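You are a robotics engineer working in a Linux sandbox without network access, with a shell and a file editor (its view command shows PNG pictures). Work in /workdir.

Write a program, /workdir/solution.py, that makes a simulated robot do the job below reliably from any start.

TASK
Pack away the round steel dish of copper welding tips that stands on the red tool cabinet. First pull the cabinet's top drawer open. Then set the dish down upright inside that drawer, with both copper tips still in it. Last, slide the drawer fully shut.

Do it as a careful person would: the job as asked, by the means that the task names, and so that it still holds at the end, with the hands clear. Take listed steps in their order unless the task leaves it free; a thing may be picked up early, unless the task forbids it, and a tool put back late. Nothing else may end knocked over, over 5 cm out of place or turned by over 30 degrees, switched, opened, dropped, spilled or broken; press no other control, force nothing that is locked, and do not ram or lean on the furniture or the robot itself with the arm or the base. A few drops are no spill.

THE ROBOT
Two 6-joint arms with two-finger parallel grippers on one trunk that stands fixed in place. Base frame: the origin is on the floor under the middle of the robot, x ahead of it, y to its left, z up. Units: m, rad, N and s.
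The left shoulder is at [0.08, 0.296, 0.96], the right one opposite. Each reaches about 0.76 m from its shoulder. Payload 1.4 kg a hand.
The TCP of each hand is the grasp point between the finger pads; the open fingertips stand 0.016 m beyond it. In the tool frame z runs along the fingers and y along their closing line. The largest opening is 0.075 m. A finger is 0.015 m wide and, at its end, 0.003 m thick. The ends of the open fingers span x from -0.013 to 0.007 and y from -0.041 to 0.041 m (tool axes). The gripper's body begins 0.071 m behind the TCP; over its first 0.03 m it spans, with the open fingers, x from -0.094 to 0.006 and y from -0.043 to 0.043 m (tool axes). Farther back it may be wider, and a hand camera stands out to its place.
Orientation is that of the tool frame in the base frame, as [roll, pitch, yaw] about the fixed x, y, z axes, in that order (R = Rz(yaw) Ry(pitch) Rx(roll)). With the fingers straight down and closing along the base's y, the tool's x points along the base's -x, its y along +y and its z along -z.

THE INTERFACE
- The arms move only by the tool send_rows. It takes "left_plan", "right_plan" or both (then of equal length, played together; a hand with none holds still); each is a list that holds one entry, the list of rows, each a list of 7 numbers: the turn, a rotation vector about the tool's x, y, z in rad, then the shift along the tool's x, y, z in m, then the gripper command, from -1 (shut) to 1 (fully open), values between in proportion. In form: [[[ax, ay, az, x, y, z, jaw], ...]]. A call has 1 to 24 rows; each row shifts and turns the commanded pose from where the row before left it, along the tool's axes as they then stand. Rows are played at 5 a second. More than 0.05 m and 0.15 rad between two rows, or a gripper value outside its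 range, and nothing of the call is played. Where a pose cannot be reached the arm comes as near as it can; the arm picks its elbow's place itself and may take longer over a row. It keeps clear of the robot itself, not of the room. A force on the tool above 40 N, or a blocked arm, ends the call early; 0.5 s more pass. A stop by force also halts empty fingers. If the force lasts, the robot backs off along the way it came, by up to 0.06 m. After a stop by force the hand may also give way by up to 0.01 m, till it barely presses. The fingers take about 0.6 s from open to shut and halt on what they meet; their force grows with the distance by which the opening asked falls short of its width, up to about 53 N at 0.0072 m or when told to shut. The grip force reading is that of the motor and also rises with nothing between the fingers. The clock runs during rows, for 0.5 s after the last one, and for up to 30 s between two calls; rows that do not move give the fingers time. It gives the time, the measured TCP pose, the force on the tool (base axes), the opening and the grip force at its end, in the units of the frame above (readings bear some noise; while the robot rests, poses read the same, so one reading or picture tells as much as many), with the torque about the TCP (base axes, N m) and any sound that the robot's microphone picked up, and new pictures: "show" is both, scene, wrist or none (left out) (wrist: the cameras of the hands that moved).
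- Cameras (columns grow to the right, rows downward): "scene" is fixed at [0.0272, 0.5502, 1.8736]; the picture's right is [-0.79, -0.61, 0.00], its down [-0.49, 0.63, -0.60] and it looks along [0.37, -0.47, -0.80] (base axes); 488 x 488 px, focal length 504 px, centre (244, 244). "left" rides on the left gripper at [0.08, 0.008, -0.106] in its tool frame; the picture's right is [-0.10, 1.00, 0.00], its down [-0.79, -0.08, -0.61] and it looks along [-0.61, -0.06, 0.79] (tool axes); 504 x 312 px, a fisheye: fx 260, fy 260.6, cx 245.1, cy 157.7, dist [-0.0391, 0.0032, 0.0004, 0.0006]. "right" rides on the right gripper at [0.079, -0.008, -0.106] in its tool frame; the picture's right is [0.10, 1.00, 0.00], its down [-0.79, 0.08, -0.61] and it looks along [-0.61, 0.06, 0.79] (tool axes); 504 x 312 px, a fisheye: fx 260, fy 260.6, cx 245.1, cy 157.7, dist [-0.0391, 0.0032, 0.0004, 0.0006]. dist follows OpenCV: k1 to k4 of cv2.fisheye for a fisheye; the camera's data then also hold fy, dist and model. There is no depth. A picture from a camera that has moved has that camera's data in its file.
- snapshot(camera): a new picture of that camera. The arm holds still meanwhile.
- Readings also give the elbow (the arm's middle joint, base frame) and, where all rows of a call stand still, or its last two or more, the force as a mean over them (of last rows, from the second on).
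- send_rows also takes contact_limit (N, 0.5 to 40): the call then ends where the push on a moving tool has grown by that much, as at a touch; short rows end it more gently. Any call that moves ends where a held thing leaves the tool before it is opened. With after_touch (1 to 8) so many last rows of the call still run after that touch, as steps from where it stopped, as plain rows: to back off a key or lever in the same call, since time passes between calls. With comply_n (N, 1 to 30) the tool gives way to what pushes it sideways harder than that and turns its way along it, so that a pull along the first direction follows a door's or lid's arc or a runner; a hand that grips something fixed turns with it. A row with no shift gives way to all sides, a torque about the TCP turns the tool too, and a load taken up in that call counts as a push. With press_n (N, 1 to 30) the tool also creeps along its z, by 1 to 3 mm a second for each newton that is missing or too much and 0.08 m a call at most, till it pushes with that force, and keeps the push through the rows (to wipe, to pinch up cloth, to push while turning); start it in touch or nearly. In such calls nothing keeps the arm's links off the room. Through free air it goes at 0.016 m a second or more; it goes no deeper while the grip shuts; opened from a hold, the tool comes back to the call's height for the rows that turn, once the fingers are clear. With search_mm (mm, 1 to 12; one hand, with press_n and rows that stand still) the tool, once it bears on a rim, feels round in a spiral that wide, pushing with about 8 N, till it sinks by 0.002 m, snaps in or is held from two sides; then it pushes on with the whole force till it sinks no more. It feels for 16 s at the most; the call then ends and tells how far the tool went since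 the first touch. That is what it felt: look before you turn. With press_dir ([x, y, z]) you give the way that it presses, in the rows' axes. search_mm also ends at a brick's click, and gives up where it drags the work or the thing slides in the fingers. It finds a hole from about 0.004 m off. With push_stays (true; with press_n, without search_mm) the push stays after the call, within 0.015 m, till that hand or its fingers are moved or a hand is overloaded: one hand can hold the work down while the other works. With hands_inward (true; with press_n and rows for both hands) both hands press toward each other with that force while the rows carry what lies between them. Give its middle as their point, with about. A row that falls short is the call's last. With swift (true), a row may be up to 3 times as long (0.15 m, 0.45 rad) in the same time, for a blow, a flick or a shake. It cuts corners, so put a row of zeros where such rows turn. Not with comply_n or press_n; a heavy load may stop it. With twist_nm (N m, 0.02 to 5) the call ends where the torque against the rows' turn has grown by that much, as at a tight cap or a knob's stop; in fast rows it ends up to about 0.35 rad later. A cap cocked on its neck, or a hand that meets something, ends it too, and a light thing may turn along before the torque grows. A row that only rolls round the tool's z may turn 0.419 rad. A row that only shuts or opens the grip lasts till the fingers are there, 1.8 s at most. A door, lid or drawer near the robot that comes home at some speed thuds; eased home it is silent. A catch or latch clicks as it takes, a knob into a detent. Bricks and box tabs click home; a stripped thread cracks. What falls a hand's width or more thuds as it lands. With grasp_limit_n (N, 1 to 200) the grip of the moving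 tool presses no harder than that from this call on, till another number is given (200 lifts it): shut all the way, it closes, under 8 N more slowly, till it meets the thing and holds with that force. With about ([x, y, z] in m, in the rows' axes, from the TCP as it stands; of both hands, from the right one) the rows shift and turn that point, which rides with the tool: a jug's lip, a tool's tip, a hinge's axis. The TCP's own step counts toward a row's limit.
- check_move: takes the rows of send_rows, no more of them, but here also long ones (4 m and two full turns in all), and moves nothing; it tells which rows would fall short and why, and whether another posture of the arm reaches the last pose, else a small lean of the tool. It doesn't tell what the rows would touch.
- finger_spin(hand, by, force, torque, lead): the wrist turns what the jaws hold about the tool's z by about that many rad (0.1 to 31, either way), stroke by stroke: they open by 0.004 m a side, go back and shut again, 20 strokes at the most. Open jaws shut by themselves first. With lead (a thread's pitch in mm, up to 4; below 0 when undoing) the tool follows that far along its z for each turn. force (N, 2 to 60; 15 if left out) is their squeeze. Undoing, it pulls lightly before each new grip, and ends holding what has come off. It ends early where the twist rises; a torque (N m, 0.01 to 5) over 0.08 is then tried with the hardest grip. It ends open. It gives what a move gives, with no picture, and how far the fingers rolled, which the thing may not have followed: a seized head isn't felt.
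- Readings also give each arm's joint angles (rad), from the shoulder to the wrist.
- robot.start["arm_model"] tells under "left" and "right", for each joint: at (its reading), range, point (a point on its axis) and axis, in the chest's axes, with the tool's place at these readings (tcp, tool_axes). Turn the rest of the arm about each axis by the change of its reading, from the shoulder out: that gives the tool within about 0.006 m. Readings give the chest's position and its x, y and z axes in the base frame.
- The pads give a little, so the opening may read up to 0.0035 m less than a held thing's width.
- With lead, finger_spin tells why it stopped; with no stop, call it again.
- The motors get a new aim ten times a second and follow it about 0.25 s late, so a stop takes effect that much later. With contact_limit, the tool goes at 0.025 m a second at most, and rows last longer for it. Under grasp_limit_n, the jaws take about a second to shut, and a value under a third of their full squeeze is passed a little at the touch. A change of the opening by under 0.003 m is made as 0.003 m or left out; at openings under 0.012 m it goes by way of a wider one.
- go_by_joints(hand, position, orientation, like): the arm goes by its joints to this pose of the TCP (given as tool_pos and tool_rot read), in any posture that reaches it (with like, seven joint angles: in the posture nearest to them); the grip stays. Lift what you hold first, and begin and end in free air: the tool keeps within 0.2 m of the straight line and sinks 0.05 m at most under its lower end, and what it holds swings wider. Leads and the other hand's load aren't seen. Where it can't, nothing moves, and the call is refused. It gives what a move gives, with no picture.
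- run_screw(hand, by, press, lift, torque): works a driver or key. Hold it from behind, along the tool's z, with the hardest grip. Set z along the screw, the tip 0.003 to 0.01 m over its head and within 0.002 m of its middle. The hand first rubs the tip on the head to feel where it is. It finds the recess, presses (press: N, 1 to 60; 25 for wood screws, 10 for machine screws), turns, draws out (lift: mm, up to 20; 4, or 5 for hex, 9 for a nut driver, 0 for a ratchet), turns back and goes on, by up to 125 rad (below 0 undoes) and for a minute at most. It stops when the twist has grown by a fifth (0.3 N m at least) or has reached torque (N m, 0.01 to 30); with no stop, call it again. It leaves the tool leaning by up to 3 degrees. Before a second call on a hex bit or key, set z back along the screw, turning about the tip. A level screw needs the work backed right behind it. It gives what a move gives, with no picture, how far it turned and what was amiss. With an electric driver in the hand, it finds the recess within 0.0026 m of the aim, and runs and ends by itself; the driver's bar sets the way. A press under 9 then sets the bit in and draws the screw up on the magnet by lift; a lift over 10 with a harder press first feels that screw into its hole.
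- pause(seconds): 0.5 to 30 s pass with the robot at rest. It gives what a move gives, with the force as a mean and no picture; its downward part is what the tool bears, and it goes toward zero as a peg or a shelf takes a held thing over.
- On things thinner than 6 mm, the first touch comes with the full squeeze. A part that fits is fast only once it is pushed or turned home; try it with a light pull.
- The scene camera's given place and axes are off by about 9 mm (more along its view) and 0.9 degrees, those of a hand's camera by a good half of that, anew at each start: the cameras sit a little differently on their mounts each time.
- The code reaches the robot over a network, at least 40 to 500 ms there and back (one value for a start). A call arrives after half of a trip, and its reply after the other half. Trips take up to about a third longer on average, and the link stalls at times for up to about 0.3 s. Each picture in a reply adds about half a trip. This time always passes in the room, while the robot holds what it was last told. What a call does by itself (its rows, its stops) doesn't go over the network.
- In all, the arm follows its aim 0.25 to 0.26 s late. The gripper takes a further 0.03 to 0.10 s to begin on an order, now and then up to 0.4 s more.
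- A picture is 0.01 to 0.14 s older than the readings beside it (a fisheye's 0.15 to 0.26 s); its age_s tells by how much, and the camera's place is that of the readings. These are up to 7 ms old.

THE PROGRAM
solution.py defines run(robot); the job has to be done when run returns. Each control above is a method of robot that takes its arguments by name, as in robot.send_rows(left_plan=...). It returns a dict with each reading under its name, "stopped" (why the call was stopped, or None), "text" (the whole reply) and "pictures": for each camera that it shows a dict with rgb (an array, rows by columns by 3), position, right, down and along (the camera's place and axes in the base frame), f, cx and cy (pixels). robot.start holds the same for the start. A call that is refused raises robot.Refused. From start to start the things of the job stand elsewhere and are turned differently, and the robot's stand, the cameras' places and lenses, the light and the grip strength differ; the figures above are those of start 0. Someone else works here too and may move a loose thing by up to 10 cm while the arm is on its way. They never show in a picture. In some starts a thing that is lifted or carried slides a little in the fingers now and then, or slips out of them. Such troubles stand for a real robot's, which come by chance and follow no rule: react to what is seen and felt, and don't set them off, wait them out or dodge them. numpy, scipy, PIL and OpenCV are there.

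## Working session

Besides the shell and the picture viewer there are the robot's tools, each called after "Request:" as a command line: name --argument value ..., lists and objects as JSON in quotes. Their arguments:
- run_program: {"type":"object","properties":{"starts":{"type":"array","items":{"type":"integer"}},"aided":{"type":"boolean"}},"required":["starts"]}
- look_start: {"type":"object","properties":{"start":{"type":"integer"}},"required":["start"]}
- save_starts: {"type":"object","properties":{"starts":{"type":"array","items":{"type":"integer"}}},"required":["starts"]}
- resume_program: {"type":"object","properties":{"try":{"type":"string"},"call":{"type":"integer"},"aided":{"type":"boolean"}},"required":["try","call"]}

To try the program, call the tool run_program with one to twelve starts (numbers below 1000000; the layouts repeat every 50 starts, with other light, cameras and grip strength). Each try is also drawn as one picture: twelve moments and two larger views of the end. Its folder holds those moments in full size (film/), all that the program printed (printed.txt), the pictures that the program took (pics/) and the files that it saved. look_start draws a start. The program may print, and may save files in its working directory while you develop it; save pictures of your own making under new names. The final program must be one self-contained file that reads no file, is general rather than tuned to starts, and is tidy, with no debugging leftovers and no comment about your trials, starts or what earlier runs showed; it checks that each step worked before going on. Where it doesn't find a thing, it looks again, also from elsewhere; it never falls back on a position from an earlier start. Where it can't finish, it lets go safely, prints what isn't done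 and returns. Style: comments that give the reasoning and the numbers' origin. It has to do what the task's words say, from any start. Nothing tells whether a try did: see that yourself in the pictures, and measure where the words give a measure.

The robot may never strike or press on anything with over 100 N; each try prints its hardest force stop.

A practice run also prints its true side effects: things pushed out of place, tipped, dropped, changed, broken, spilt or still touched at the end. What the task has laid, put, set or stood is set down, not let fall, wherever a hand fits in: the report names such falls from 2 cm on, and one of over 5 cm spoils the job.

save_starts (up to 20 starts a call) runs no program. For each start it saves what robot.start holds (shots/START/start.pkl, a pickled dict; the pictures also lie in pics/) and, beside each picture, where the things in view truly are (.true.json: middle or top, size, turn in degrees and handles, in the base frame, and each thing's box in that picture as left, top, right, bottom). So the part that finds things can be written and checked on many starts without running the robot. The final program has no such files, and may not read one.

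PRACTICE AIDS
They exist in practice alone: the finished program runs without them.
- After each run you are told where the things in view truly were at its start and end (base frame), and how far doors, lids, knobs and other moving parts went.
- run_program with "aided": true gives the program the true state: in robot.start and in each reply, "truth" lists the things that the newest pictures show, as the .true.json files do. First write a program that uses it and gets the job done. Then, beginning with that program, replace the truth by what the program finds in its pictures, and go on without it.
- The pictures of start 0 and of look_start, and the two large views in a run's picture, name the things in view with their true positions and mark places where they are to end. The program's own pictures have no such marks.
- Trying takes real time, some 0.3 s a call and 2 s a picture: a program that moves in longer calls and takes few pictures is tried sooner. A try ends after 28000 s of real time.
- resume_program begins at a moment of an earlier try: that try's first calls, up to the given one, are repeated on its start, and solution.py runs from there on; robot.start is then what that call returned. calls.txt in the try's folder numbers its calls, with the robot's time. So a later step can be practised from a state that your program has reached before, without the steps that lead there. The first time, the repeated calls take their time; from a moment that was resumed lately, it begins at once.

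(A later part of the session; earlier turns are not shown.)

```bash
cd /workdir && cat src/p3_arm.py
```

```text
# ---------------------------------------------------------------------------------------------
# Moving an arm
# ---------------------------------------------------------------------------------------------

# Link sizes and joint ranges, from robot.start["arm_model"]. The six joints are counted as: swing,
# shoulder, elbow (0 = stretched), wrist pitch, wrist yaw (0 = straight) and roll.
SHOULDER_OFFSET, UPPER_ARM, FOREARM, WRIST_LINK = 0.020, 0.264, 0.2522, 0.074
FOREARM_CRANK = 0.2402
WRIST_IN_TOOL = np.array([-0.044, 0, -0.1665])
JOINT_LOW = np.array([-2.58, -1.535, 0, -1.535, -1.535, -2.059])
JOINT_HIGH = np.array([2.58, 2.059, 2.814, 1.535, 1.535, 2.059])


def slack(joints):
    """About how far (m) the tool could be off this posture before a joint meets its limit."""
    elbow = joints[..., 2]
    to_stretched = np.sign(elbow) * (UPPER_ARM + FOREARM) * (1 - np.cos(elbow / 2))
    to_limit = np.minimum(joints - JOINT_LOW, JOINT_HIGH - joints).min(-1)
    return np.minimum(to_stretched, 0.1 * to_limit)


def straight_path(start, end, count):
    """Poses in `count` equal steps from the start to the end, or to each of a stack of ends."""
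    share = np.linspace(0, 1, count + 1)
    twist = np.multiply.outer(share, turn_of(start[:3, :3].T @ end[..., :3, :3]))
    return pose(start[:3, :3] @ turn(twist), start[:3, 3] + np.multiply.outer(share, (end - start)[..., :3, 3]))


def gripper_balls(opening):
    """Balls (x, y, z, radius in tool axes) that cover fingers, gripper body, motor and camera."""
    balls = [[-0.044, 0, -0.130, 0.036], [0.040, 0, -0.125, 0.010], [0.086, 0, -0.113, 0.020]]
    for side in (-1, 1):
        balls += [[x, side * (opening / 2 + y), z, radius] for x, y, z, radius in (
            (-0.003, 0.001, 0.010, 0.006), (-0.008, 0.002, -0.012, 0.009), (-0.010, 0.008, -0.045, 0.017),
            (-0.042, 0.004, -0.046, 0.012))]
        balls += [[x, side * 0.030, -0.086, 0.022] for x in (-0.014, -0.074)]
    return np.array(balls)


class Arm:
    """One arm with its camera. Poses are true ones in the cabinet's frame, as far as known."""

    def __init__(self, robot, side):
        self.robot, self.side = robot, side
        self.cabinet = pose()           # the base frame stands in till the cabinet is found
        joint_points = np.array(robot.start["arm_model"][side]["point"]) + robot.start["chest position"]
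        self.foot = np.r_[joint_points[0, :2], joint_points[1, 2]]
        self.jaw = 1.0
        self.error = np.zeros(6)        # turn and shift from the read pose to the true one
        self.take(robot.start)
        view = View(robot.start["pictures"][side])
        self.given_mount = inverse(self.read) @ view.pose
        self.finger_edges = []
        self.learn_mount(view)

    def take(self, reply):
        self.reply = reply
        rotation = Rotation.from_euler("xyz", reply[f"{self.side}_tool_rot"]).as_matrix()
        self.read = inverse(self.cabinet) @ pose(rotation, reply[f"{self.side}_tool_pos"])
        self.force = np.array(reply[f"{self.side}_contact_force"]) @ self.cabinet[:3, :3]
        self.opening, self.squeeze = reply[f"{self.side}_width"], reply[f"{self.side}_gripper_force"]

    def work_at(self, cabinet):
        self.cabinet = cabinet
        self.take(self.reply)

    @property
    def tool(self):
        return nudged(self.read, self.error, self.read[:3, 3])

    def joints(self, tool):
        """Closed-form inverse kinematics, elbow up. Out of reach shows as a negative elbow."""
        read = self.cabinet @ pose(turn(-self.error[:3]) @ tool[..., :3, :3], tool[..., :3, 3] - self.error[3:])
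        x, z = read[..., :3, 0], read[..., :3, 2]
        wrist = read[..., :3, 3] + read[..., :3, :3] @ WRIST_IN_TOOL - self.foot
        out = unit(wrist * [1, 1, 0])
        link = (np.arctan2((z * out).sum(-1), z[..., 2]) + 0.6) % (2 * np.pi) - 0.6    # from straight up
        far = (wrist * out).sum(-1) - SHOULDER_OFFSET - WRIST_LINK * np.sin(link)
        high = wrist[..., 2] - WRIST_LINK * np.cos(link)
        cosine = (far ** 2 + high ** 2 - UPPER_ARM ** 2 - FOREARM ** 2) / (2 * UPPER_ARM * FOREARM)
        elbow = np.arccos(np.clip(cosine, -1, 1)) - np.arccosh(np.maximum(cosine, 1))
        shoulder = np.arctan2(far, high) - np.arctan2(FOREARM * np.sin(elbow), UPPER_ARM + FOREARM * np.cos(elbow))
        unrolled_x = np.cos(link)[..., None] * out - np.sin(link)[..., None] * UP
        return np.stack([np.arctan2(out[..., 1], out[..., 0]), shoulder, elbow,
                         link - shoulder - elbow - FOREARM_CRANK,
                         np.arcsin(np.clip((z * np.cross(UP, out)).sum(-1), -1, 1)),
                         np.arctan2((x * np.cross(z, unrolled_x)).sum(-1), (x * unrolled_x).sum(-1))], -1)

    def skeleton(self, joints):
        """For a stack of postures: the tool poses, and centres and radii of balls on the links."""
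        swing, shoulder, elbow, pitch, yaw, roll = joints.T[..., None]
        out = (np.cos(swing) * U + np.sin(swing) * V) @ self.cabinet[:3, :3]

        def leaning(angle):
            return np.sin(angle) * out + np.cos(angle) * UP

        link = shoulder + elbow + pitch + FOREARM_CRANK
        start = self.shoulder + SHOULDER_OFFSET * out
        bend = start + UPPER_ARM * leaning(shoulder)
        end = bend + FOREARM * leaning(shoulder + elbow)
        wrist = end + WRIST_LINK * leaning(link)
        unrolled_x = leaning(link + np.pi / 2)
        z = np.cos(yaw) * leaning(link) + np.sin(yaw) * np.cross(UP, out)
        x = np.cos(roll) * unrolled_x + np.sin(roll) * np.cross(z, unrolled_x)
        rotation = np.stack([x, np.cross(z, x), z], -1)
        tool = pose(turn(self.error[:3]) @ rotation, wrist - rotation @ WRIST_IN_TOOL + self.error[3:])
        centres = [(start + bend) / 2, bend, (2 * bend + end) / 3, (bend + 2 * end) / 3, end, wrist,
                   wrist - 0.06 * unrolled_x]
        return tool, np.stack(centres, 1), np.array([0.045, 0.06, 0.06, 0.05, 0.042, 0.04, 0.04])

    @property
    def shoulder(self):
        return transform(inverse(self.cabinet), [self.foot])[0]

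    def balls(self, joints, opening):
        tool, centres, radii = self.skeleton(joints)
        gripper = gripper_balls(opening)
        return np.concatenate([centres, transform(tool, gripper[:, :3])], 1), np.r_[radii, gripper[:, 3]]

    def play(self, path, **options):
        """Make the steps between the path's poses. False if the robot cut them short."""
        steps = inverse(path[:-1]) @ path[1:]
        moves = np.c_[turn_of(steps[:, :3, :3]), steps[:, :3, 3], np.full(len(steps), self.jaw)]
        # The robot shifts along the axes that it reads, not along the true ones.
        read_axes = turn(-self.error[:3]) @ path[:-1, :3, :3]
        moves[:, 3:6] = (np.diff(path[:, :3, 3], axis=0)[:, None] @ read_axes)[:, 0]
        for first in range(0, len(moves), 24):
            self.take(self.robot.send_rows(**{f"{self.side}_plan": [moves[first:first + 24].tolist()]}, **options))
            if self.reply["stopped"] or "out of reach" in self.reply["text"]:
                return False
        return True

    def wait(self, rows=1, **options):
        return self.play(np.array([self.tool] * (rows + 1)), **options)

    def set_opening(self, opening, **options):
        self.jaw = float(np.clip(2 * opening / FULL_OPENING - 1, -1, 1))
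        return self.wait(**options)

    def line(self, target, step=0.015, **options):
        """Go straight to the target, by at most `step` a row (5 rows a second)."""
        move = inverse(self.tool) @ target
        length = max(np.linalg.norm(move[:3, 3]), 0.25 * np.linalg.norm(turn_of(move[:3, :3])))
        return self.play(straight_path(self.tool, target, int(length / step) + 1), **options)

    def settle(self, target, tolerance, step=0.015):
        """Joint friction leaves the tool up to 2 cm short: send what is missing till it is there."""
        for _ in range(6):
            if distance(self.tool, target) < tolerance or np.linalg.norm(self.force) > 22:      # beyond friction
                break
            self.line(target, step)
            if self.reply["stopped"]:
                break
        return distance(self.tool, target) < 2 * tolerance

    def lift(self, height):
        """Rise by the shoulder joint alone, which needs no spare reach and drags nothing along."""
        for sag in (0.02, 0, 0, 0):     # the arm gives by 2 to 4 cm before a load leaves the ground
            missing = height - self.tool[2, 3]
            if missing > 0.005:
                joints = self.joints(self.tool)
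                joints[1] -= (missing + sag) / np.linalg.norm(self.tool[:3, 3] - self.shoulder)
                self.line(self.skeleton(joints[None])[0][0], 0.01)

    def swing(self, postures):
        """Go through the postures joint by joint, at up to 0.035 m and 0.13 rad a row."""
        postures = [self.joints(self.tool), *postures]
        fine = self.skeleton(np.vstack([np.linspace(a, b, 300) for a, b in zip(postures, postures[1:])]))[0]
        steps = inverse(fine[:-1]) @ fine[1:]
        rows = np.r_[0, np.cumsum(np.maximum(np.linalg.norm(steps[:, :3, 3], axis=1) / 0.035,
                                             np.linalg.norm(turn_of(steps[:, :3, :3]), axis=1) / 0.12))]
        return self.play(fine[np.searchsorted(rows, np.linspace(0, rows[-1], int(rows[-1]) + 2))])

    def learn_mount(self, view):
        """The fingers stay put in the picture while the background changes, so pictures add up."""
        self.finger_edges.append(view.edge_directions())
        self.mount = fit_camera_mount(view, np.mean(self.finger_edges, axis=0), self.given_mount)

    def snapshot(self):
        """A picture from this hand, posed in the cabinet's frame and with the gripper left out."""
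        self.wait()         # the picture is up to 0.26 s old: the arm must have been still that long
        view = View(self.robot.snapshot(camera=self.side)["pictures"][self.side])
        if self.opening > FULL_OPENING - 0.001:
            self.learn_mount(view)
        view.pose = self.tool @ self.mount
        hide_gripper(view, self.tool, self.opening)
        return view

    def locate(self, view, opened):
        """Correct the hand's pose by the cabinet's edges in its picture. False if too few show."""
        if fit_to_cabinet(view, opened, self.tool[:3, 3], np.r_[[0.04] * 3, [0.012] * 3], [40, 25, 12, 6, 3]) < 30:
            view.pose = self.tool @ self.mount
            return False
        self.believe(view)
        return True

    def believe(self, view):
        tool = view.pose @ inverse(self.mount)
        self.error = np.r_[turn_of(tool[:3, :3] @ self.read[:3, :3].T), (tool - self.read)[:3, 3]]


# ---------------------------------------------------------------------------------------------
# Planning
# ---------------------------------------------------------------------------------------------

def box_distance(points, boxes):
    """Distance from each point to the nearest box; negative inside."""
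    beyond = np.maximum(boxes[:, 0] - points[..., None, :], points[..., None, :] - boxes[:, 1])
    return (np.linalg.norm(np.maximum(beyond, 0), axis=-1) + np.minimum(beyond.max(-1), 0)).min(-1)


class Room:
    """What the arms have to keep clear of."""

    def __init__(self, cabinet, arms):
        self.cabinet, self.arms = cabinet, arms
        self.opened = 0.0
        self.loose = {}         # boxes round the loose things, by name

    def boxes(self, opened, without):
        width = (-PANEL_HALF_WIDTH, PANEL_HALF_WIDTH)
        out = (FRONT - opened, FRONT)
        boxes = [box((FRONT, BACK), (-0.42, 0.42), (0, MAT_Z)),     # with room for its side handle
                 box((FRONT, FRONT + LIP_WIDTH), (-HALF_WIDTH, HALF_WIDTH), (0, LIP_Z)),
                 box((PULL_FRONT, FRONT), width, (0, PULL_TOP - DRAWER_PITCH)),
                 box(out, width, (PANEL_BOTTOM, DRAWER_FLOOR)),
                 box((FRONT, PANEL_BACK), width, (PANEL_BOTTOM, PANEL_TOP)) - opened * U]
        for side in (-1, 1):
            boxes += [box(out, (side * DRAWER_HALF_WIDTH, side * PANEL_HALF_WIDTH), (PANEL_BOTTOM, PANEL_TOP)),
                      box((-0.02, 1), (side * 0.47, side * 2), (0, 2))]     # other furniture stands alongside
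        named = {"pull": box((PULL_FRONT, FRONT), width, (PULL_BOTTOM, PULL_TOP)) - opened * U, **self.loose}
        return np.array(boxes + [outline for name, outline in named.items() if name != without])

    def gaps(self, arm, joints, opening=FULL_OPENING, opened=None, without=None):
        """For each posture and each ball of the arm, the distance to the nearest other thing."""
        centres, radii = arm.balls(joints, opening)
        gap = np.minimum(box_distance(centres, self.boxes(self.opened if opened is None else opened, without)),
                         box_distance(transform(self.cabinet, centres), np.array([BEAM, MAST])))
        for other in self.arms:
            if other is not arm:
                others, other_radii = other.balls(other.joints(other.tool)[None], FULL_OPENING)
                apart = np.linalg.norm(centres[:, :, None] - others[0], axis=-1) - other_radii
                gap = np.minimum(gap, apart.min(-1) - 0.02)     # either pose may be off
        return gap - radii

    def strain(self, arm, tools, ease=0.025, **setting):
        """How poor each tool pose is: 0 if `ease` within reach and 4 cm clear of everything, and
        infinite if out of reach or in contact."""
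        joints = arm.joints(tools)
        spare = slack(joints)
        cost = np.where(spare > 0.004, 4 * (1 - ramp(spare, 0, ease)) ** 2, np.inf)
        reached = np.isfinite(cost)
        if reached.any():
            gaps = self.gaps(arm, joints[reached], **setting)
            cost[reached] += np.where(gaps.min(1) > 0, ((1 - ramp(gaps, 0, 0.04)) ** 3).sum(1), np.inf)
        return cost

    def way(self, arm, target):
        """Postures for the shortest way to the target that keeps 4 cm from everything, or as much
        as its two ends leave: directly or by one other posture."""
        start, end = arm.joints(arm.tool), arm.joints(target)
        random = np.random.default_rng(0)
        detours = random.normal(size=(400, 6)) * random.uniform(0, 0.6, (400, 1))
        vias = np.clip(start + (end - start) * random.uniform(size=(400, 1)) + detours, JOINT_LOW + 0.15, JOINT_HIGH - 0.15)
        vias[0] = (start + end) / 2
        ways = np.concatenate([np.linspace(start, vias, 16), np.linspace(vias, end, 16)])
        gaps = np.array([self.gaps(arm, postures).min(1) for postures in ways])
        length = np.linalg.norm(vias - start, axis=1) + np.linalg.norm(end - vias, axis=1)
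        best = np.argmin(length * (1 + 5 * (np.maximum(1 - gaps / 0.04, 0) ** 2).mean(0))
                         - 100 * np.minimum(gaps.min(0), 0.04))
        if gaps[:, best].min() < min(0.01, gaps[0, 0], gaps[-1, 0]) - 0.003:
            raise Trouble(f"the {arm.side} arm has no free way")
        return [vias[best], end]

    def travel(self, arm, target):
        """Move an empty hand. A way that grazes a joint's limit is cut short and planned anew."""
        for _ in range(3):
            if arm.swing(self.way(arm, target)):
                return
            if arm.reply["stopped"]:
                raise Trouble(f"the {arm.side} arm met something on its way")
        if distance(arm.tool, target) > 0.03:
            raise Trouble(f"the {arm.side} arm does not get where it is sent")

    def free_travel(self):
        """How far the drawer can come out before its front meets the robot's own beam."""
        pulls = np.arange(0, 0.375, 0.002)
        front = level_grid(FRONT - pulls, np.linspace(-PANEL_HALF_WIDTH, PANEL_HALF_WIDTH, 64), PANEL_BOTTOM)
        blocked = box_distance(transform(self.cabinet, front), BEAM[None]).min(1) < 0
        return pulls[blocked.argmax()] if blocked.any() else pulls[-1]


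def axes_from(fingers, closing):
    closing = unit(closing - fingers * (fingers * closing).sum(-1, keepdims=True))
    return np.stack([np.cross(closing, fingers), closing, fingers], -1)


def wall_grips(azimuth, slant, roll, lean):
    """Tool poses, in the dish's frame, that pinch its wall at that azimuth. `slant` swings the
    fingers along the wall, `lean` lays them flatter than the wall, `roll` picks the camera's side."""
    outward = np.c_[np.cos(azimuth), np.sin(azimuth), 0 * azimuth]
    flare, slant = (WALL_FLARE + lean)[:, None], slant[:, None]
    down = -np.sin(flare) * outward - np.cos(flare) * UP
    normal = np.cos(flare) * outward - np.sin(flare) * UP
    along = np.cross(UP, outward)
    fingers = np.cos(slant) * down + np.sin(slant) * along
    # The pads' middle lies 8 mm beside the TCP; it goes square to the wall, or shutting would twist the dish.
    # The fingertips end just over the copper tips' height; a leaning pinch rides up as it shuts.
    position = 0.068 * outward + 0.008 * roll[:, None] * along + (0.035 - 0.005 * lean[:, None]) * UP
    return pose(axes_from(fingers, roll[:, None] * normal), position)


def hovering(tool):
    """From a pose on the dish's wall to one where even wide open fingers are clear over its rim."""
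    return shifted(backed_off(tool, 0.06), 0.07 * (1 + tool[..., 2, 2, None]) * UP + 0.012 * UP)
```

```bash
cd /workdir && sed -n 1,260p src/p4_job.py
```

```text
# ---------------------------------------------------------------------------------------------
# The job
# ---------------------------------------------------------------------------------------------

LEAST_TRAVEL = 0.185        # of the drawer: its panel, the dish and 1 cm before and behind that
TRAVEL_RANGE = 0.21, 0.27   # the same with 2 to 5 cm
TRAVEL_DOUBT = 0.025        # in where the drawer meets the robot's beam
PULL_GRIP_DEPTH = 0.004     # of the TCP; leaves the fingertips 13 mm short of the drawer's front
PINCH_OPENING = 0.028       # round the dish's wall: wider, and the lower fingertip meets the lip
CLOSING_STEPS = [*np.linspace(0.0225, 0.004, 7), 0]     # the gripper's smallest, not to jolt the tips over
CARRY_Z = MAT_Z + BLOCK_HEIGHT + 0.003      # of the dish's foot: just over the lip and the block
LEAST_SUPPORT = 0.29        # the dish's edges score 0.33 to 0.7, other things' up to 0.28

# `approach` and `grip` are the tool's poses on the dish before and after the fingers shut. `drag`
# is None, or the shift that is to bring the dish nearer instead of carrying it.
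Pinch = collections.namedtuple("Pinch", "arm approach grip drag")


def holds_pull(arm):
    return 0.018 < arm.opening < 0.033      # it is 0.023 high, more if taken askew


def holds_dish(arm):
    return 0.0012 < arm.opening < 0.014     # 0.002 on its bare wall, 0.007 over its rolled rim


class Job:
    def __init__(self, robot):
        self.robot = robot
        self.arms = [Arm(robot, side) for side in ("left", "right")]
        self.scene_pose = View(robot.start["pictures"]["scene"]).pose
        self.room = None
        self.puller = None      # the arm that holds the drawer's pull
        self.dish = None        # its pose where it was last seen standing
        self.tips_seen = 0      # in the dish, in that same picture
        self.grip = None        # the pose, in the dish's frame, of the hand that holds it
        self.taken_at = None    # that hand's pose when it took the dish
        self.drags_left = 2     # after so many the dish is taken from wherever it stands
        self.shut_reading = 0   # what seen_opening makes of the shut drawer
        self.viewpoints = itertools.cycle([None] + [[0.17, v, MAT_Z] for v in (0, 0.15, -0.15)] + [[-0.08, 0, DRAWER_FLOOR]])

    # --- looking ---

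    def scene(self):
        view = View(self.robot.snapshot(camera="scene")["pictures"]["scene"])
        view.pose = self.scene_pose
        return view

    def views_of_room(self):
        """The scene camera's view, then those of the hands, raised and panned from side to side."""
        yield View(self.robot.start["pictures"]["scene"])
        for swing, arm in itertools.product((0, 0.6, -0.6), self.arms):
            arm.swing([[heading, -0.3, 1.15, 1.35, 0, 0] for heading in (arm.joints(arm.tool)[0], swing)])
            yield self.scene()
            yield arm.snapshot()

    def survey(self):
        for view in self.views_of_room():
            cabinet = find_cabinet(view)
            if cabinet is not None:
                break
        else:
            raise Trouble("the red tool cabinet is nowhere to be seen")
        if view.fisheye is None:
            # The camera's own error shifts the beam in the picture, and the nearer cabinet by 0.8 of that.
            cabinet = shifted(cabinet, -0.8 * beam_offset(view, cabinet) * U)
            self.scene_pose = view.pose
        else:
            self.scene_pose = inverse(cabinet) @ self.scene_pose
            view = self.scene()
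        for arm in self.arms:
            arm.work_at(cabinet)
        self.room = Room(cabinet, self.arms)
        self.shut_reading = seen_opening(view)
        self.spot_things(view)

    def spot_things(self, view, looseness=0.2):
        """Search the mat and the open drawer for the block and the standing dish. `looseness`
        scales how far the view's own tilt and height may be off."""
        block = find_block(view)
        if block is not None:
            self.room.loose["block"] = block
        floors = [standing_poses((CLEAR_OF_LIP - 0.012, BACK - 0.05), (-0.29, 0.29), MAT_Z), propped_poses()]
        if self.room.opened > 0.1:
            floors.append(standing_poses((PANEL_BACK + 0.06 - self.room.opened, FRONT), (-0.24, 0.24), DRAWER_FLOOR))
        doubt = [0.02 * looseness, 0.02 * looseness, 0.001, 0.004, 0.004, 0.003 * looseness]
        dish, support = max((fit_dish(view, seek_dish(view, poses), doubt) for poses in floors), key=lambda fit: fit[1])
        if dish[2, 3] > PANEL_TOP and dish[0, 3] < CLEAR_OF_LIP:
            dish, support = fit_swung_dish(view, dish, dish[:3, 3] + FOOT_RADIUS * U)
        else:
            dish = pose(position=dish[:3, 3])
            if view.fisheye is not None:        # one corner of the cabinet leaves a hand's height in doubt
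                ranged, ranged_support = range_dish(view, dish)
                if ranged_support > max(support, LEAST_SUPPORT) + 0.04:
                    view.pose, support = shifted(view.pose, (dish - ranged)[:3, 3]), ranged_support
        self.tips_seen = 0
        if support > LEAST_SUPPORT:
            self.dish = dish
            self.room.loose["dish"] = box((-RIM_RADIUS, RIM_RADIUS), (-RIM_RADIUS, RIM_RADIUS), (0, RIM_Z)) + dish[:3, 3]
        else:
            self.dish = None        # it may be anywhere, so the hands keep over the whole mat
            self.room.loose["dish"] = box((FRONT, BACK), (-HALF_WIDTH, HALF_WIDTH), (MAT_Z, MAT_Z + RIM_Z))

    def look(self, arm):
        view = arm.snapshot()
        self.spot_things(view, 1 if arm.locate(view, self.room.opened) else 3)
        if self.dish is not None:
            arm.believe(view)
            self.tips_seen = count_tips(view, self.dish)

    def look_at(self, point, side):
        """Point a hand at the point from 0.16 m, which puts it in the clear part of its camera's
        picture. It looks down aslant from about that side: from straight above, steel glares."""
        zenith, azimuth, roll = (np.radians(angles)[:, None] for angles in combinations(
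            range(20, 66, 15), range(0, 360, 15), range(0, 360, 30)))
        axes = turn(azimuth * UP) @ turn((np.pi - zenith) * V) @ turn(roll * UP)
        tools = backed_off(pose(axes, point), 0.16)
        costs = []
        for arm in self.arms:
            to_camera = unit((tools @ arm.mount)[:, :3, 3] - point)
            costs.append(self.room.strain(arm, tools) + 5 * (arm is self.puller)
                         + 60 * (to_camera[:, 2] - 0.72) ** 2 - 3 * to_camera @ side)
        if np.isfinite(np.min(costs)):
            arm, best = np.unravel_index(np.argmin(costs), np.shape(costs))
            self.move(self.arms[arm], tools[best])
            self.look(self.arms[arm])

    def find_dish(self):
        """Take the viewpoints in turn, so that one that misleads is not asked twice running."""
        for point in itertools.islice(self.viewpoints, 6):
            if point is None:
                self.park()
                self.spot_things(self.scene())
            else:
                self.look_at(point, -U)
            if self.dish is not None:
                return
        raise Trouble("the dish is nowhere to be seen standing upright")

    # --- getting about ---

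    def move(self, arm, target):
        if arm is self.puller:
            self.leave_pull()
        arm.jaw = 1
        self.room.travel(arm, target)

    def park(self):
        """Fold the free arms up over their shoulders, out of the drawer's way and the scene camera's."""
        watched = level_grid(np.linspace(-0.2, 0.25, 5), np.linspace(-0.2, 0.2, 5), MAT_Z).reshape(-1, 3)
        eye = self.scene_pose[:3, 3]
        for arm in self.arms:
            if arm is self.puller:
                continue
            now = arm.joints(arm.tool)
            postures = np.array([[swing, -0.3, 1.65, 0.8, 0, np.clip(now[5], -1.7, 1.7)] for swing in np.linspace(-1.5, 1.5, 31)])
            centres, radii = arm.balls(postures, FULL_OPENING)
            off_sight = np.linalg.norm(np.cross(centres[:, :, None] - eye, unit(watched - eye)), axis=-1)
            hidden = (off_sight < radii[:, None]).any(1).mean(1)
            tools = arm.skeleton(postures)[0]
            cost = np.minimum(self.room.strain(arm, tools), 100) + 10 * hidden + 0.3 * np.abs(postures[:, 0] - now[0])
            self.move(arm, tools[cost.argmin()])

    # --- the drawer ---

    def plan_pull(self, goal):
        """The arm and the level grip on the pull with which the whole stroke goes most easily."""
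        v, yaw, dip, roll = combinations(np.linspace(-0.24, 0.24, 17), np.radians(np.arange(-30, 31, 10)),
                                         np.radians([0, 8]), [-1, 1])
        fingers = np.c_[np.cos(dip) * np.cos(yaw), np.cos(dip) * np.sin(yaw), -np.sin(dip)]
        grips = pose(axes_from(fingers, roll[:, None] * UP), PULL_GRIP_DEPTH * U + v[:, None] * V + PULL_Z * UP)
        costs = []
        for arm in self.arms:
            cost = 3 * yaw ** 2 + 2 * dip + 4 * v ** 2
            for opened, back in itertools.product(np.linspace(self.room.opened, goal, 3), (0, 0.05)):
                tools = backed_off(shifted(grips, -opened * U), back)
                cost = cost + self.room.strain(arm, tools, opened=opened, without="pull")
            costs.append(cost)
        if not np.isfinite(np.min(costs)):
            raise Trouble("neither hand reaches the drawer's pull over its stroke")
        arm, best = np.unravel_index(np.argmin(costs), np.shape(costs))
        return self.arms[arm], shifted(grips[best], -self.room.opened * U)

    def take_pull(self, goal):
        arm, grip = self.plan_pull(goal)
        self.move(arm, backed_off(grip, 0.075 if self.room.opened < 0.1 else 0.05))
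        for _ in range(3):
            if arm.locate(arm.snapshot(), self.room.opened):
                arm.settle(backed_off(grip, 0.04), 0.006)
                arm.locate(arm.snapshot(), self.room.opened)
                arm.settle(grip, 0.004, step=0.005)
                arm.set_opening(0)
                if holds_pull(arm):
                    self.puller = arm
                    return
                arm.set_opening(FULL_OPENING)
            arm.line(backed_off(grip, 0.05))
        raise Trouble("the fingers do not get hold of the drawer's pull")

    def leave_pull(self):
        arm, self.puller = self.puller, None
        arm.set_opening(FULL_OPENING)
        arm.settle(backed_off(arm.tool, 0.05), 0.008)

    def slide_drawer(self, goal, step, **options):
        arm = self.puller
        shut_at = arm.tool[0, 3] + self.room.opened
        arm.line(shifted(arm.tool, (self.room.opened - goal) * U), step, **options)
        self.room.opened = shut_at - arm.tool[0, 3]

    def share_error(self, arm):
        """Two thirds of what a hand first finds itself off by is the scene camera's error in
        placing the cabinet, which would mislead the other hand alike."""
        shift = arm.error[3:] * [1, 1, 0] * 2 / 3
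        arm.error[3:] -= shift
        self.room.cabinet = self.room.cabinet @ pose(position=-shift)
        for each in self.arms:
            each.work_at(self.room.cabinet)

    def travel_goal(self):
        free = self.room.free_travel()
        if free < LEAST_TRAVEL - TRAVEL_DOUBT:
            raise Trouble(f"the robot's own beam lets the drawer out by {free:.2f} m only, too little for the dish")
        return np.clip(free - TRAVEL_DOUBT, *TRAVEL_RANGE)

    def open_drawer(self):
        self.survey()
        self.park()
        for attempt in range(3):
            self.take_pull(self.travel_goal())
            if attempt == 0:
                self.share_error(self.puller)
            goal = self.travel_goal()
            self.slide_drawer(min(goal, self.room.free_travel() - TRAVEL_DOUBT) - 0.02, 0.01)
            self.slide_drawer(goal, 0.003, contact_limit=15)
            if not holds_pull(self.puller):
                self.room.opened = seen_opening(self.scene()) - self.shut_reading
                self.leave_pull()
            if self.room.opened > LEAST_TRAVEL:
                return
            if self.puller:
                self.leave_pull()
        raise Trouble("the drawer does not come out far enough")

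    def shut_drawer(self):
        for _ in range(3):
            self.park()
            if self.puller is None:
                self.take_pull(0)
            if self.room.opened > 0.02:
                self.slide_drawer(0.015, 0.01)
            self.slide_drawer(-0.015, 0.0015, contact_limit=15)
            clicked = "click" in self.puller.reply["text"]
            self.leave_pull()
            self.park()
            self.room.opened = seen_opening(self.scene()) - self.shut_reading
            if self.room.opened < (0.008 if clicked else 0.003):
                return
        raise Trouble("the drawer does not go home")
```

```bash
cd /workdir && sed -n 260,490p src/p4_job.py; cat src/p9_debug.py; cat mk.sh; cat vis.py; cat sm.py
```

```text
    # --- the dish ---

    def plan_set_down(self, arm, grip, lifted):
        """The cost and the dish pose of the easiest place in the drawer, coming from that tool pose."""
        v, yaw = combinations(np.linspace(-0.16, 0.16, 9), np.radians(np.arange(0, 360, 10)))
        middle = (PANEL_BACK - self.room.opened + FRONT) / 2
        dishes = pose(turn(yaw[:, None] * UP), middle * U + v[:, None] * V + DRAWER_FLOOR * UP)
        tools = dishes @ grip
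        above = shifted(tools, (CARRY_Z - DRAWER_FLOOR) * UP)
        on_the_way = arm.joints(straight_path(lifted, above, 6))
        cost = (2 * self.room.strain(arm, tools, opening=0.02, without="dish")
                + self.room.strain(arm, backed_off(tools, 0.04), opening=0.02, without="dish")
                + self.room.strain(arm, above, opening=0, without="dish")
                + 10 * ((1 - ramp(slack(on_the_way[1:]), -0.02, 0.012)) ** 2).sum(0)
                + 0.3 * ((on_the_way[-1] - on_the_way[0])[:, 4:] ** 2).sum(1) + 3 * v ** 2)
        return cost.min(), dishes[cost.argmin()]

    def plan_drag(self, arm):
        """A short shift along the mat, clear of the lip and the block, that brings the dish nearer
        to the arm; None if there is no room for one."""
        start = self.dish[:3, 3]
        ends = level_grid(np.arange(CLEAR_OF_LIP + 0.012, 0.3, 0.01), np.arange(-0.24, 0.245, 0.005), start[2]).reshape(-1, 3)
        length = np.linalg.norm(ends - start, axis=1)
        gain = np.linalg.norm(start - arm.shoulder) - np.linalg.norm(ends - arm.shoulder, axis=1) - 3 * length ** 2
        if "block" in self.room.loose:
            gaps = box_distance(np.linspace(start, ends, 10), self.room.loose["block"][None])
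            gain[gaps.min(0) < np.minimum(RIM_RADIUS + 0.025, gaps[0])] = 0
        else:
            gain[length > 0.05] = 0
        return ends[gain.argmax()] - start if gain.max() > 0.02 else None

    def plan_pick(self, arms, ease):
        """The pinch that serves best, or None if the dish is out of reach.

        Slant and lean both add reach. Slant weakens the hold. Lean tilts the dish once the fingers
        are shut, and from 15 degrees on the tips slide about: then it is better dragged nearer first."""
        azimuth, slant, roll, lean = combinations(np.radians(np.arange(0, 360, 7.5)), np.radians(np.arange(-36, 37, 6)),
                                                  [-1, 1], np.radians(np.arange(0, 46, 3)))
        approaches, grips = wall_grips(azimuth, slant, roll, lean), wall_grips(azimuth, slant, roll, 0 * lean)
        tools = self.dish @ approaches
        plans = []
        for arm in arms:
            looking_down = unit((backed_off(approaches, 0.035) @ arm.mount)[:, :3, 3] - RIM_Z * UP)[:, 2]
            cost = (self.room.strain(arm, tools, ease, opening=PINCH_OPENING, without="dish")
                    + 6 * slant ** 2 + 3 * (1 - ramp(looking_down, 0.15, 0.35)) + (arm is self.puller)
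                    + 0.1 * np.abs(arm.joints(tools) - arm.joints(arm.tool))[:, 4:].sum(1))
            possible = np.isfinite(cost)
            cost[possible] += self.room.strain(arm, hovering(tools[possible]), ease, without="dish") / 2
            drag, drag_cost, tilt_cost = self.plan_drag(arm), np.full(len(cost), np.inf), 5 * lean + 40 * lean ** 2
            if drag is not None and self.drags_left:
                drag_cost[possible] = 2.5 + 2 * lean[possible] ** 2 + self.room.strain(
                    arm, shifted(tools[possible], drag + 0.01 * UP), ease, opening=0.02, without="dish") / 2
            cost += np.minimum(drag_cost, tilt_cost)
            for side in (-1, 1):
                for best in np.argsort(np.where(roll == side, cost, np.inf))[:12]:
                    pinch = Pinch(arm, approaches[best], grips[best], drag if drag_cost[best] < tilt_cost[best] else None)
                    lifted = shifted(tools[best], (CARRY_Z - MAT_Z) * UP)
                    plans.append((cost[best] + self.plan_set_down(arm, pinch.grip, lifted)[0], pinch))
        total, pinch = min(plans, key=lambda plan: plan[0])
        return pinch if np.isfinite(total) else None

    def dish_stays(self, arm, allowed):
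        expected = self.dish
        self.look(arm)
        return self.dish is not None and distance(self.dish, expected) < allowed

    def close_in(self, pinch, ease):
        """Bring the open fingers astride the dish's wall, looking anew at each stage. Gives the
        pinch as it has turned out, or None if the dish has been moved meanwhile or is missed."""
        arm = pinch.arm
        self.move(arm, hovering(self.dish @ pinch.approach))
        # Only after this look is the hand's true reach known.
        pinch = self.plan_pick([arm], ease) if self.dish_stays(arm, 0.05) else None
        if pinch is None:
            return None
        self.move(arm, hovering(self.dish @ pinch.approach))
        for gap, tolerance in ((0.035, 0.005), (0, 0.003)):
            if not self.dish_stays(arm, 0.02):
                return None
            arm.set_opening(PINCH_OPENING)
            if not arm.settle(backed_off(self.dish @ pinch.approach, gap), tolerance, step=0.008):
                return None
        return pinch

    def drag_dish(self, pinch):
        """Close the fingers only till the dish starts to tilt. Raised a little, it wedges between
        them by its own weight and comes along all but level."""
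        arm, height = pinch.arm, pinch.arm.tool[2, 3]
        for opening in CLOSING_STEPS:
            arm.set_opening(opening)
            if opening < 0.018:
                dish, _ = fit_swung_dish(arm.snapshot(), self.dish, arm.tool[:3, 3])
                if tilt(inverse(self.dish) @ dish) > np.radians(7):
                    break
        target = shifted(arm.tool, pinch.drag + (height + 0.008 - arm.tool[2, 3]) * UP)
        arm.lift(target[2, 3])
        arm.settle(target, 0.008, step=0.008)
        self.touch_down(arm, height)
        self.drags_left -= 1

    def take_dish(self, pinch):
        arm, self.grip = pinch.arm, pinch.grip
        for opening in CLOSING_STEPS:
            arm.set_opening(opening)
        if arm.squeeze < 40:        # fingers that halt early stay short of their 50 N unless given a force
            arm.set_opening(0, grasp_limit_n=46)
        self.taken_at = arm.tool
        return holds_dish(arm)

    def watch_grip(self, arm):
        """Measure anew how the hand sits on the dish and where the hand is. False if no dish
        is felt and seen in it."""
        if not holds_dish(arm):
            return False
        view = arm.snapshot()
        dish, support = fit_swung_dish(view, arm.tool @ inverse(self.grip), arm.tool[:3, 3])
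        if support < LEAST_SUPPORT:
            return False
        self.grip = inverse(dish) @ arm.tool
        view.hide(transform(dish, ring(RIM_RADIUS, RIM_Z, 24)[0]), 4)
        arm.locate(view, self.room.opened)
        return True

    def hold_dish_at(self, arm, place):
        """Bring the dish there, once more if it slides askew in the fingers. False if that fails."""
        for _ in range(3):
            arm.line(place @ self.grip)
            arrived = holds_dish(arm) and arm.settle(place @ self.grip, 0.008)
            if not self.watch_grip(arm):
                return False
            if arrived and tilt(arm.tool @ inverse(self.grip)) < np.radians(5):
                break
        return arrived

    def carry_dish(self, arm):
        """Lift the dish, carry it low and level, and stand it in the drawer. False if that fails."""
        arm.lift(CARRY_Z + self.grip[2, 3])
        if not self.watch_grip(arm) or self.grip[2, 3] > RIM_Z + 0.01:      # only 6 mm of finger on the wall
            return False
        cost, place = self.plan_set_down(arm, self.grip, arm.tool)
        stops = (shifted(place, height * UP) for height in (CARRY_Z - DRAWER_FLOOR, 0.08, 0.02))
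        if not (np.isfinite(cost) and all(self.hold_dish_at(arm, stop) for stop in stops)):
            return False
        self.touch_down(arm, (place @ self.grip)[2, 3])
        return True

    def put_dish_back(self, arm):
        if holds_dish(arm):
            arm.lift(CARRY_Z + self.grip[2, 3])
            arm.settle(shifted(self.taken_at, 0.02 * UP), 0.008)
            if distance(arm.tool, self.taken_at) > 0.06:
                raise Trouble("the hand keeps hold of the dish, as it gets to no place to stand it on")
            self.touch_down(arm, self.taken_at[2, 3])

    @staticmethod
    def touch_down(arm, height):
        """Sink in small steps till the hand is just under that height or the dish holds it up."""
        aim = arm.tool[2, 3]
        while arm.tool[2, 3] > height - 0.003 and arm.tool[2, 3] - aim < 0.025 and arm.force[2] < 10 and holds_dish(arm):
            step = max((arm.tool[2, 3] - height) / 2, 0.004)
            arm.line(shifted(arm.tool, -step * UP), 0.005)
            aim -= step

    @staticmethod
    def leave_dish(arm):
        arm.set_opening(PINCH_OPENING)
        arm.settle(hovering(arm.tool), 0.012)
        arm.set_opening(FULL_OPENING, grasp_limit_n=200)

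    def stow_dish(self):
        for attempt in range(8):
            if self.dish is None or attempt == 0:
                self.find_dish()
            if self.dish[2, 3] < PANEL_TOP:
                self.check_tips()
                return
            ease = 0.012 + 0.005 * attempt      # a miss may have been for want of reach
            pinch = self.plan_pick(self.arms, ease)
            if pinch is None:
                self.dish = None                # something else may have been taken for it
                continue
            arm, pinch = pinch.arm, self.close_in(pinch, ease)
            if pinch and pinch.drag is not None:
                self.drag_dish(pinch)
            elif pinch and self.take_dish(pinch) and not self.carry_dish(arm):
                self.put_dish_back(arm)
            if arm.jaw < 1:
                self.leave_dish(arm)
                self.look(arm)
        raise Trouble("the dish stands out of reach or keeps getting away")

    def check_tips(self):
        """Glare or the near wall can hide a tip, so look from other sides before giving it up."""
        place = self.dish[:3, 3]
        for side in (U, -V, V):
            if self.tips_seen < 2:
                self.look_at(place, side)
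        if self.tips_seen < 2:
            raise Trouble("fewer than two copper tips show in the dish")

    def let_go(self):
        """Leave everything standing safely, with the hands clear."""
        for arm in self.arms:
            if arm is self.puller:
                self.leave_pull()
            elif arm.jaw < 1:
                self.put_dish_back(arm)
                self.leave_dish(arm)


def run(robot):
    job = Job(robot)
    steps = [("pull the top drawer open", job.open_drawer),
             ("set the dish down in it with both tips", job.stow_dish),
             ("slide the drawer shut", job.shut_drawer)]
    for number, (_, step) in enumerate(steps):
        try:
            step()
        except (Trouble, robot.Refused) as trouble:
            print(f"Not done: {'; '.join(name for name, _ in steps[number:])} ({trouble}).")
            try:
                job.let_go()
            except (Trouble, robot.Refused) as further:
                print(f"The hands are not clear: {further}.")
            return
    print("Done: the dish stands in the shut top drawer with both tips in it.")


# ======== debug tail (development only) ========
import pickle as _pk, functools as _ft
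np.set_printoptions(precision=1, suppress=True, linewidth=220)
_V=[]
def _mm(x): return np.round(np.asarray(x)*1e3).astype(int)
def _wrap(owner,name,after):
    f=getattr(owner,name) if owner else globals()[name]
    @_ft.wraps(f)
    def g(*a,**k):
        r=f(*a,**k);after(r,*a,**k);return r
    if owner: setattr(owner,name,g)
    else: globals()[name]=g
def _play(r,a,path,**k):
    print('   . %s t%.0f'%(a.side[0],a.reply['time']),'d',_mm((path[-1]-path[0])[:3,3]),'at',_mm(a.tool[:3,3]),'F',np.round(a.force).astype(int),'w%.1f g%.0f'%(a.opening*1e3,a.reply[a.side+'_gripper_force']),'sl',_mm(slack(a.joints(a.tool))),[l.replace(" hand out of reach, approached as far as the arm can"," SHORT")[:110] for l in a.reply['text'].split('\n') if not l.startswith(('left_','right_','left j','right j','chest','time','stops so'))] or '')
_wrap(Arm,'play',_play)
def _vi(r,v,p): v.n=len(_V);v.pic=p;v.fits=[];v.op=None;v.truth=_T[0];_V.append(v)
_T=[None]
_wrap(View,'__init__',_vi)
def _fc(r,v,op,*a): v.op=op;v.agree=r
_wrap(None,'fit_to_cabinet',_fc)
def _sn(v,a): v.side=a.side;v.mount=a.mount;v.read=a.read;v.pose0=v.pose;v.opening=a.opening;v.err=a.error
_wrap(Arm,'snapshot',_sn)
_wrap(Arm,'locate',lambda r,a,v,op,*x,**k:print('locate #%d'%v.n,a.side,r,v.agree,'rot',np.degrees(a.error[:3]),'pos',_mm(a.error[3:]),'mount',(a.mount-a.given_mount)[:3,3]*1e3))
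def _fd(r,v,g,*a,**k): v.fits.append(r);print('fit_dish #%d'%v.n,_mm(r[0][:3,3]),'tilt',np.degrees(r[0][:2,2]),'support %.2f'%r[1])
_wrap(None,'fit_dish',_fd)
def _gs(g):
    o=unit(g[:3,3]*[1,1,0]);y=g[:3,1]*np.sign(g[:3,1]@o);t=np.cross(UP,o)
    return 'r%.1f z%.1f az%.0f flare%.1f twist%.1f slant%.1f roll%d'%(g[:3,3]@o*1e3,g[2,3]*1e3,np.degrees(np.arctan2(o[1],o[0])),-np.degrees(np.arcsin(y[2])),np.degrees(np.arcsin(y@t)),np.degrees(np.arcsin(g[:3,2]@t)),np.sign(g[:3,1]@o))
_wrap(Job,'plan_pick',lambda r,*a,**k:print('plan_pick',r and (r[0].side,_gs(r[1]),'' if r.drag is None else 'DRAG%s'%_mm(r.drag[:2]))))
_wrap(Job,'watch_grip',lambda r,j,*a,**k:print('held',_gs(j.grip) if r else 'NOTHING'))
def _td(r,a,h):
    if _T[0]: _T[0]=['x'];print('RELEASE');a.robot.snapshot(camera=a.side)
_wrap(Job,'touch_down',_td);Job.touch_down=staticmethod(Job.touch_down)
_wrap(Job,'plan_pull',lambda r,j,g:print('plan_pull',g,r[0].side,_mm(r[1][:3,3]),'z',r[1][:3,2]*100,'y',r[1][2,1].round()))
_wrap(Job,'slide_drawer',lambda r,j,*g,**k:print('slid',g,r,round(j.room.opened,4)))
_wrap(None,'seen_opening',lambda r,v:print('seen_opening #%d %.3f'%(v.n,r)))
_wrap(None,'count_tips',lambda r,v,d:print('tips#%d:%d'%(v.n,r)))
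_run=run
class _Spy:
    def __init__(s,r): s.r=r;s.start=r.start;s.Refused=r.Refused;s.C=None;s.tr(r.start)
    def __getattr__(s,n): return getattr(s.r,n)
    def snapshot(s,**k): o=s.r.snapshot(**k);s.tr(o);return o
    def tr(s,o):
        t=o.get('truth')
        if not t: return
        t=t['things'] if isinstance(t,dict) else t;out=[]
        for x in t:
            if x['name']=='top tool cabinet drawer':
                out.append('open %.4f'%x['now'])
                if s.C is None: a=unit(-np.array(x['axis']));s.C=pose(np.c_[a,np.cross(UP,a),UP],np.array(x['handles'][0])*[1,1,0])
        for x in t:
            if x['name'] in('steel parts dish','new contact tip'): out.append('%s %s %s'%(x['name'][-4:],_mm(transform(inverse(s.C),[x['centre']])[0]),x['tilt']))
        if out!=_T[0]: print('TRUTH',*out)
        _T[0]=out
def run(robot):
    import builtins;f=open('log.txt','w')
    def p(*a):
        builtins.print(*a,file=f,flush=True)
        if str(a[0]).startswith(('Done','Not','Could')): builtins.print(*a)
    globals()['print']=p
    try: _run(_Spy(robot))
    finally: _pk.dump([{k:(x.astype(np.uint8) if k=='usable' else x) for k,x in v.__dict__.items() if k!='rgb'} for v in _V],open('views.pkl','wb'))
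cd /workdir; cat src/p1_base.py src/p2_vision.py src/p3_arm.py src/p4_job.py > solution.py; [ "$1" = final ] || cat src/p9_debug.py >> solution.py; python3 -c "import solution"
import time,sys,pickle,glob
from dev import start,cabT,truth,mont,loadpic
exec(open('src/p1_base.py').read()+open('src/p2_vision.py').read())
np.set_printoptions(precision=1,suppress=True,linewidth=200)
def draw(v,op=0,dish=None,z=1.,gam=.7,txt=''):
    im=(255*(v.rgb[:,:,::-1]/255)**gam*(.6+.4*v.usable[...,None])).astype(np.uint8);im=cv2.resize(im,None,fx=z,fy=z,interpolation=cv2.INTER_CUBIC)
    def dots(P,c):
        if len(P):
          for q in v.project(P): cv2.circle(im,tuple(np.clip((q+.5)*z,-9,9999).astype(int).tolist()),1,c,-1)
    if op is not None: dots(paint_edges(v,op)[0],(255,0,0));dots(match_paint_edges(v,op,2)[0],(0,255,0))
    if dish is not None: dots(transform(dish,ring(RIM_RADIUS,RIM_Z,48)[0]),(0,255,255));dots(transform(dish,ring(BOWL_RADIUS,BOWL_Z,24)[0]),(255,255,0))
    cv2.putText(im,txt,(3,14),0,.5,(0,255,255),1)
    return im
def views(r):
    out=[]
    for d in pickle.load(open(sorted(glob.glob('runs/'+r+'*'))[-1]+'/views.pkl','rb')):
        v=View(d['pic']);v.__dict__.update(d);v.usable=v.usable.astype(np.float32);out.append(v)
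    return out
def sheet(ims,n,f='pics/z.png'):
    h=max(i.shape[0] for i in ims);w=max(i.shape[1] for i in ims)
    mont([cv2.copyMakeBorder(i,0,h-i.shape[0],0,w-i.shape[1],0) for i in ims],n,f)
if __name__=='__main__':
    Vs=views(sys.argv[1]);z=float(sys.argv[3]);sel=[Vs[int(a)] for a in sys.argv[4:]] or Vs[3:];mixed=len({v.fisheye is None for v in sel})>1
    sheet([draw(v,v.op,max(v.fits,key=lambda f:f[1])[0] if v.fits else None,z*(312/488 if mixed and v.fisheye is None else 1),txt='#%d'%v.n) for v in sel],int(sys.argv[2]))
# short summary of runs: python3 sm.py first last
import sys,glob,re
for r in range(int(sys.argv[1]),int(sys.argv[-1])+1):
    for d in glob.glob('runs/%03d_*'%r):
        L=open(d+'/log.txt').read().split('\n');print('==',d[5:],len(open(d+'/calls.txt').readlines()),'calls')
        o=[]
        for l in L:
            if l.startswith('plan_pick'): o.append('\n PICK '+re.sub(r"r\d+\.\d z\S+ |twist\S+ |[(',)]|\.0",'',l[10:]))
            elif l.startswith('held'): o.append('held('+' '.join(x for x in l.split() if x[0] in 'zfs' ).replace('lare','').replace('lant','')+')')
            elif l.startswith('seen_op'): o.append('so'+l.split()[-1])
            elif l.startswith('locate') and 'False' in l: o.append('LOCFAIL'+l.split()[1])
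            elif l.startswith('fit_dish') and .26<float(l.split()[-1])<.34: o.append('sup'+l.split()[1]+':'+l.split()[-1])
            elif l.startswith('tips') and l.endswith('2') or 'click' in l and 'as much' in l or 'held thing left' in l and 'd [0 0 0]' in l: pass
            elif l.startswith(('Done','Not','Could','tips')): o.append(l[:4] if l[0]=='D' else l)
            elif "['" in l: o.append(re.sub(r"stopped in row \d+ \(\w+ hand\): (the )?|heard: |'",'',' '.join(l.split()[1:3])+l[l.index("['"):]).replace('force on the tool','F')[:48])
        print('',*o)
        if any('TRUTH' in l for l in L): print('  tilts',[re.search(r'dish \[.*?\] (\d+)',l)[1] for l in L if l.startswith('TRUTH') and re.search(r'dish \[[^\]]*\] [1-9]',l)],[l[18:] for l in L if l.count(' tip ')==2][-1])
```

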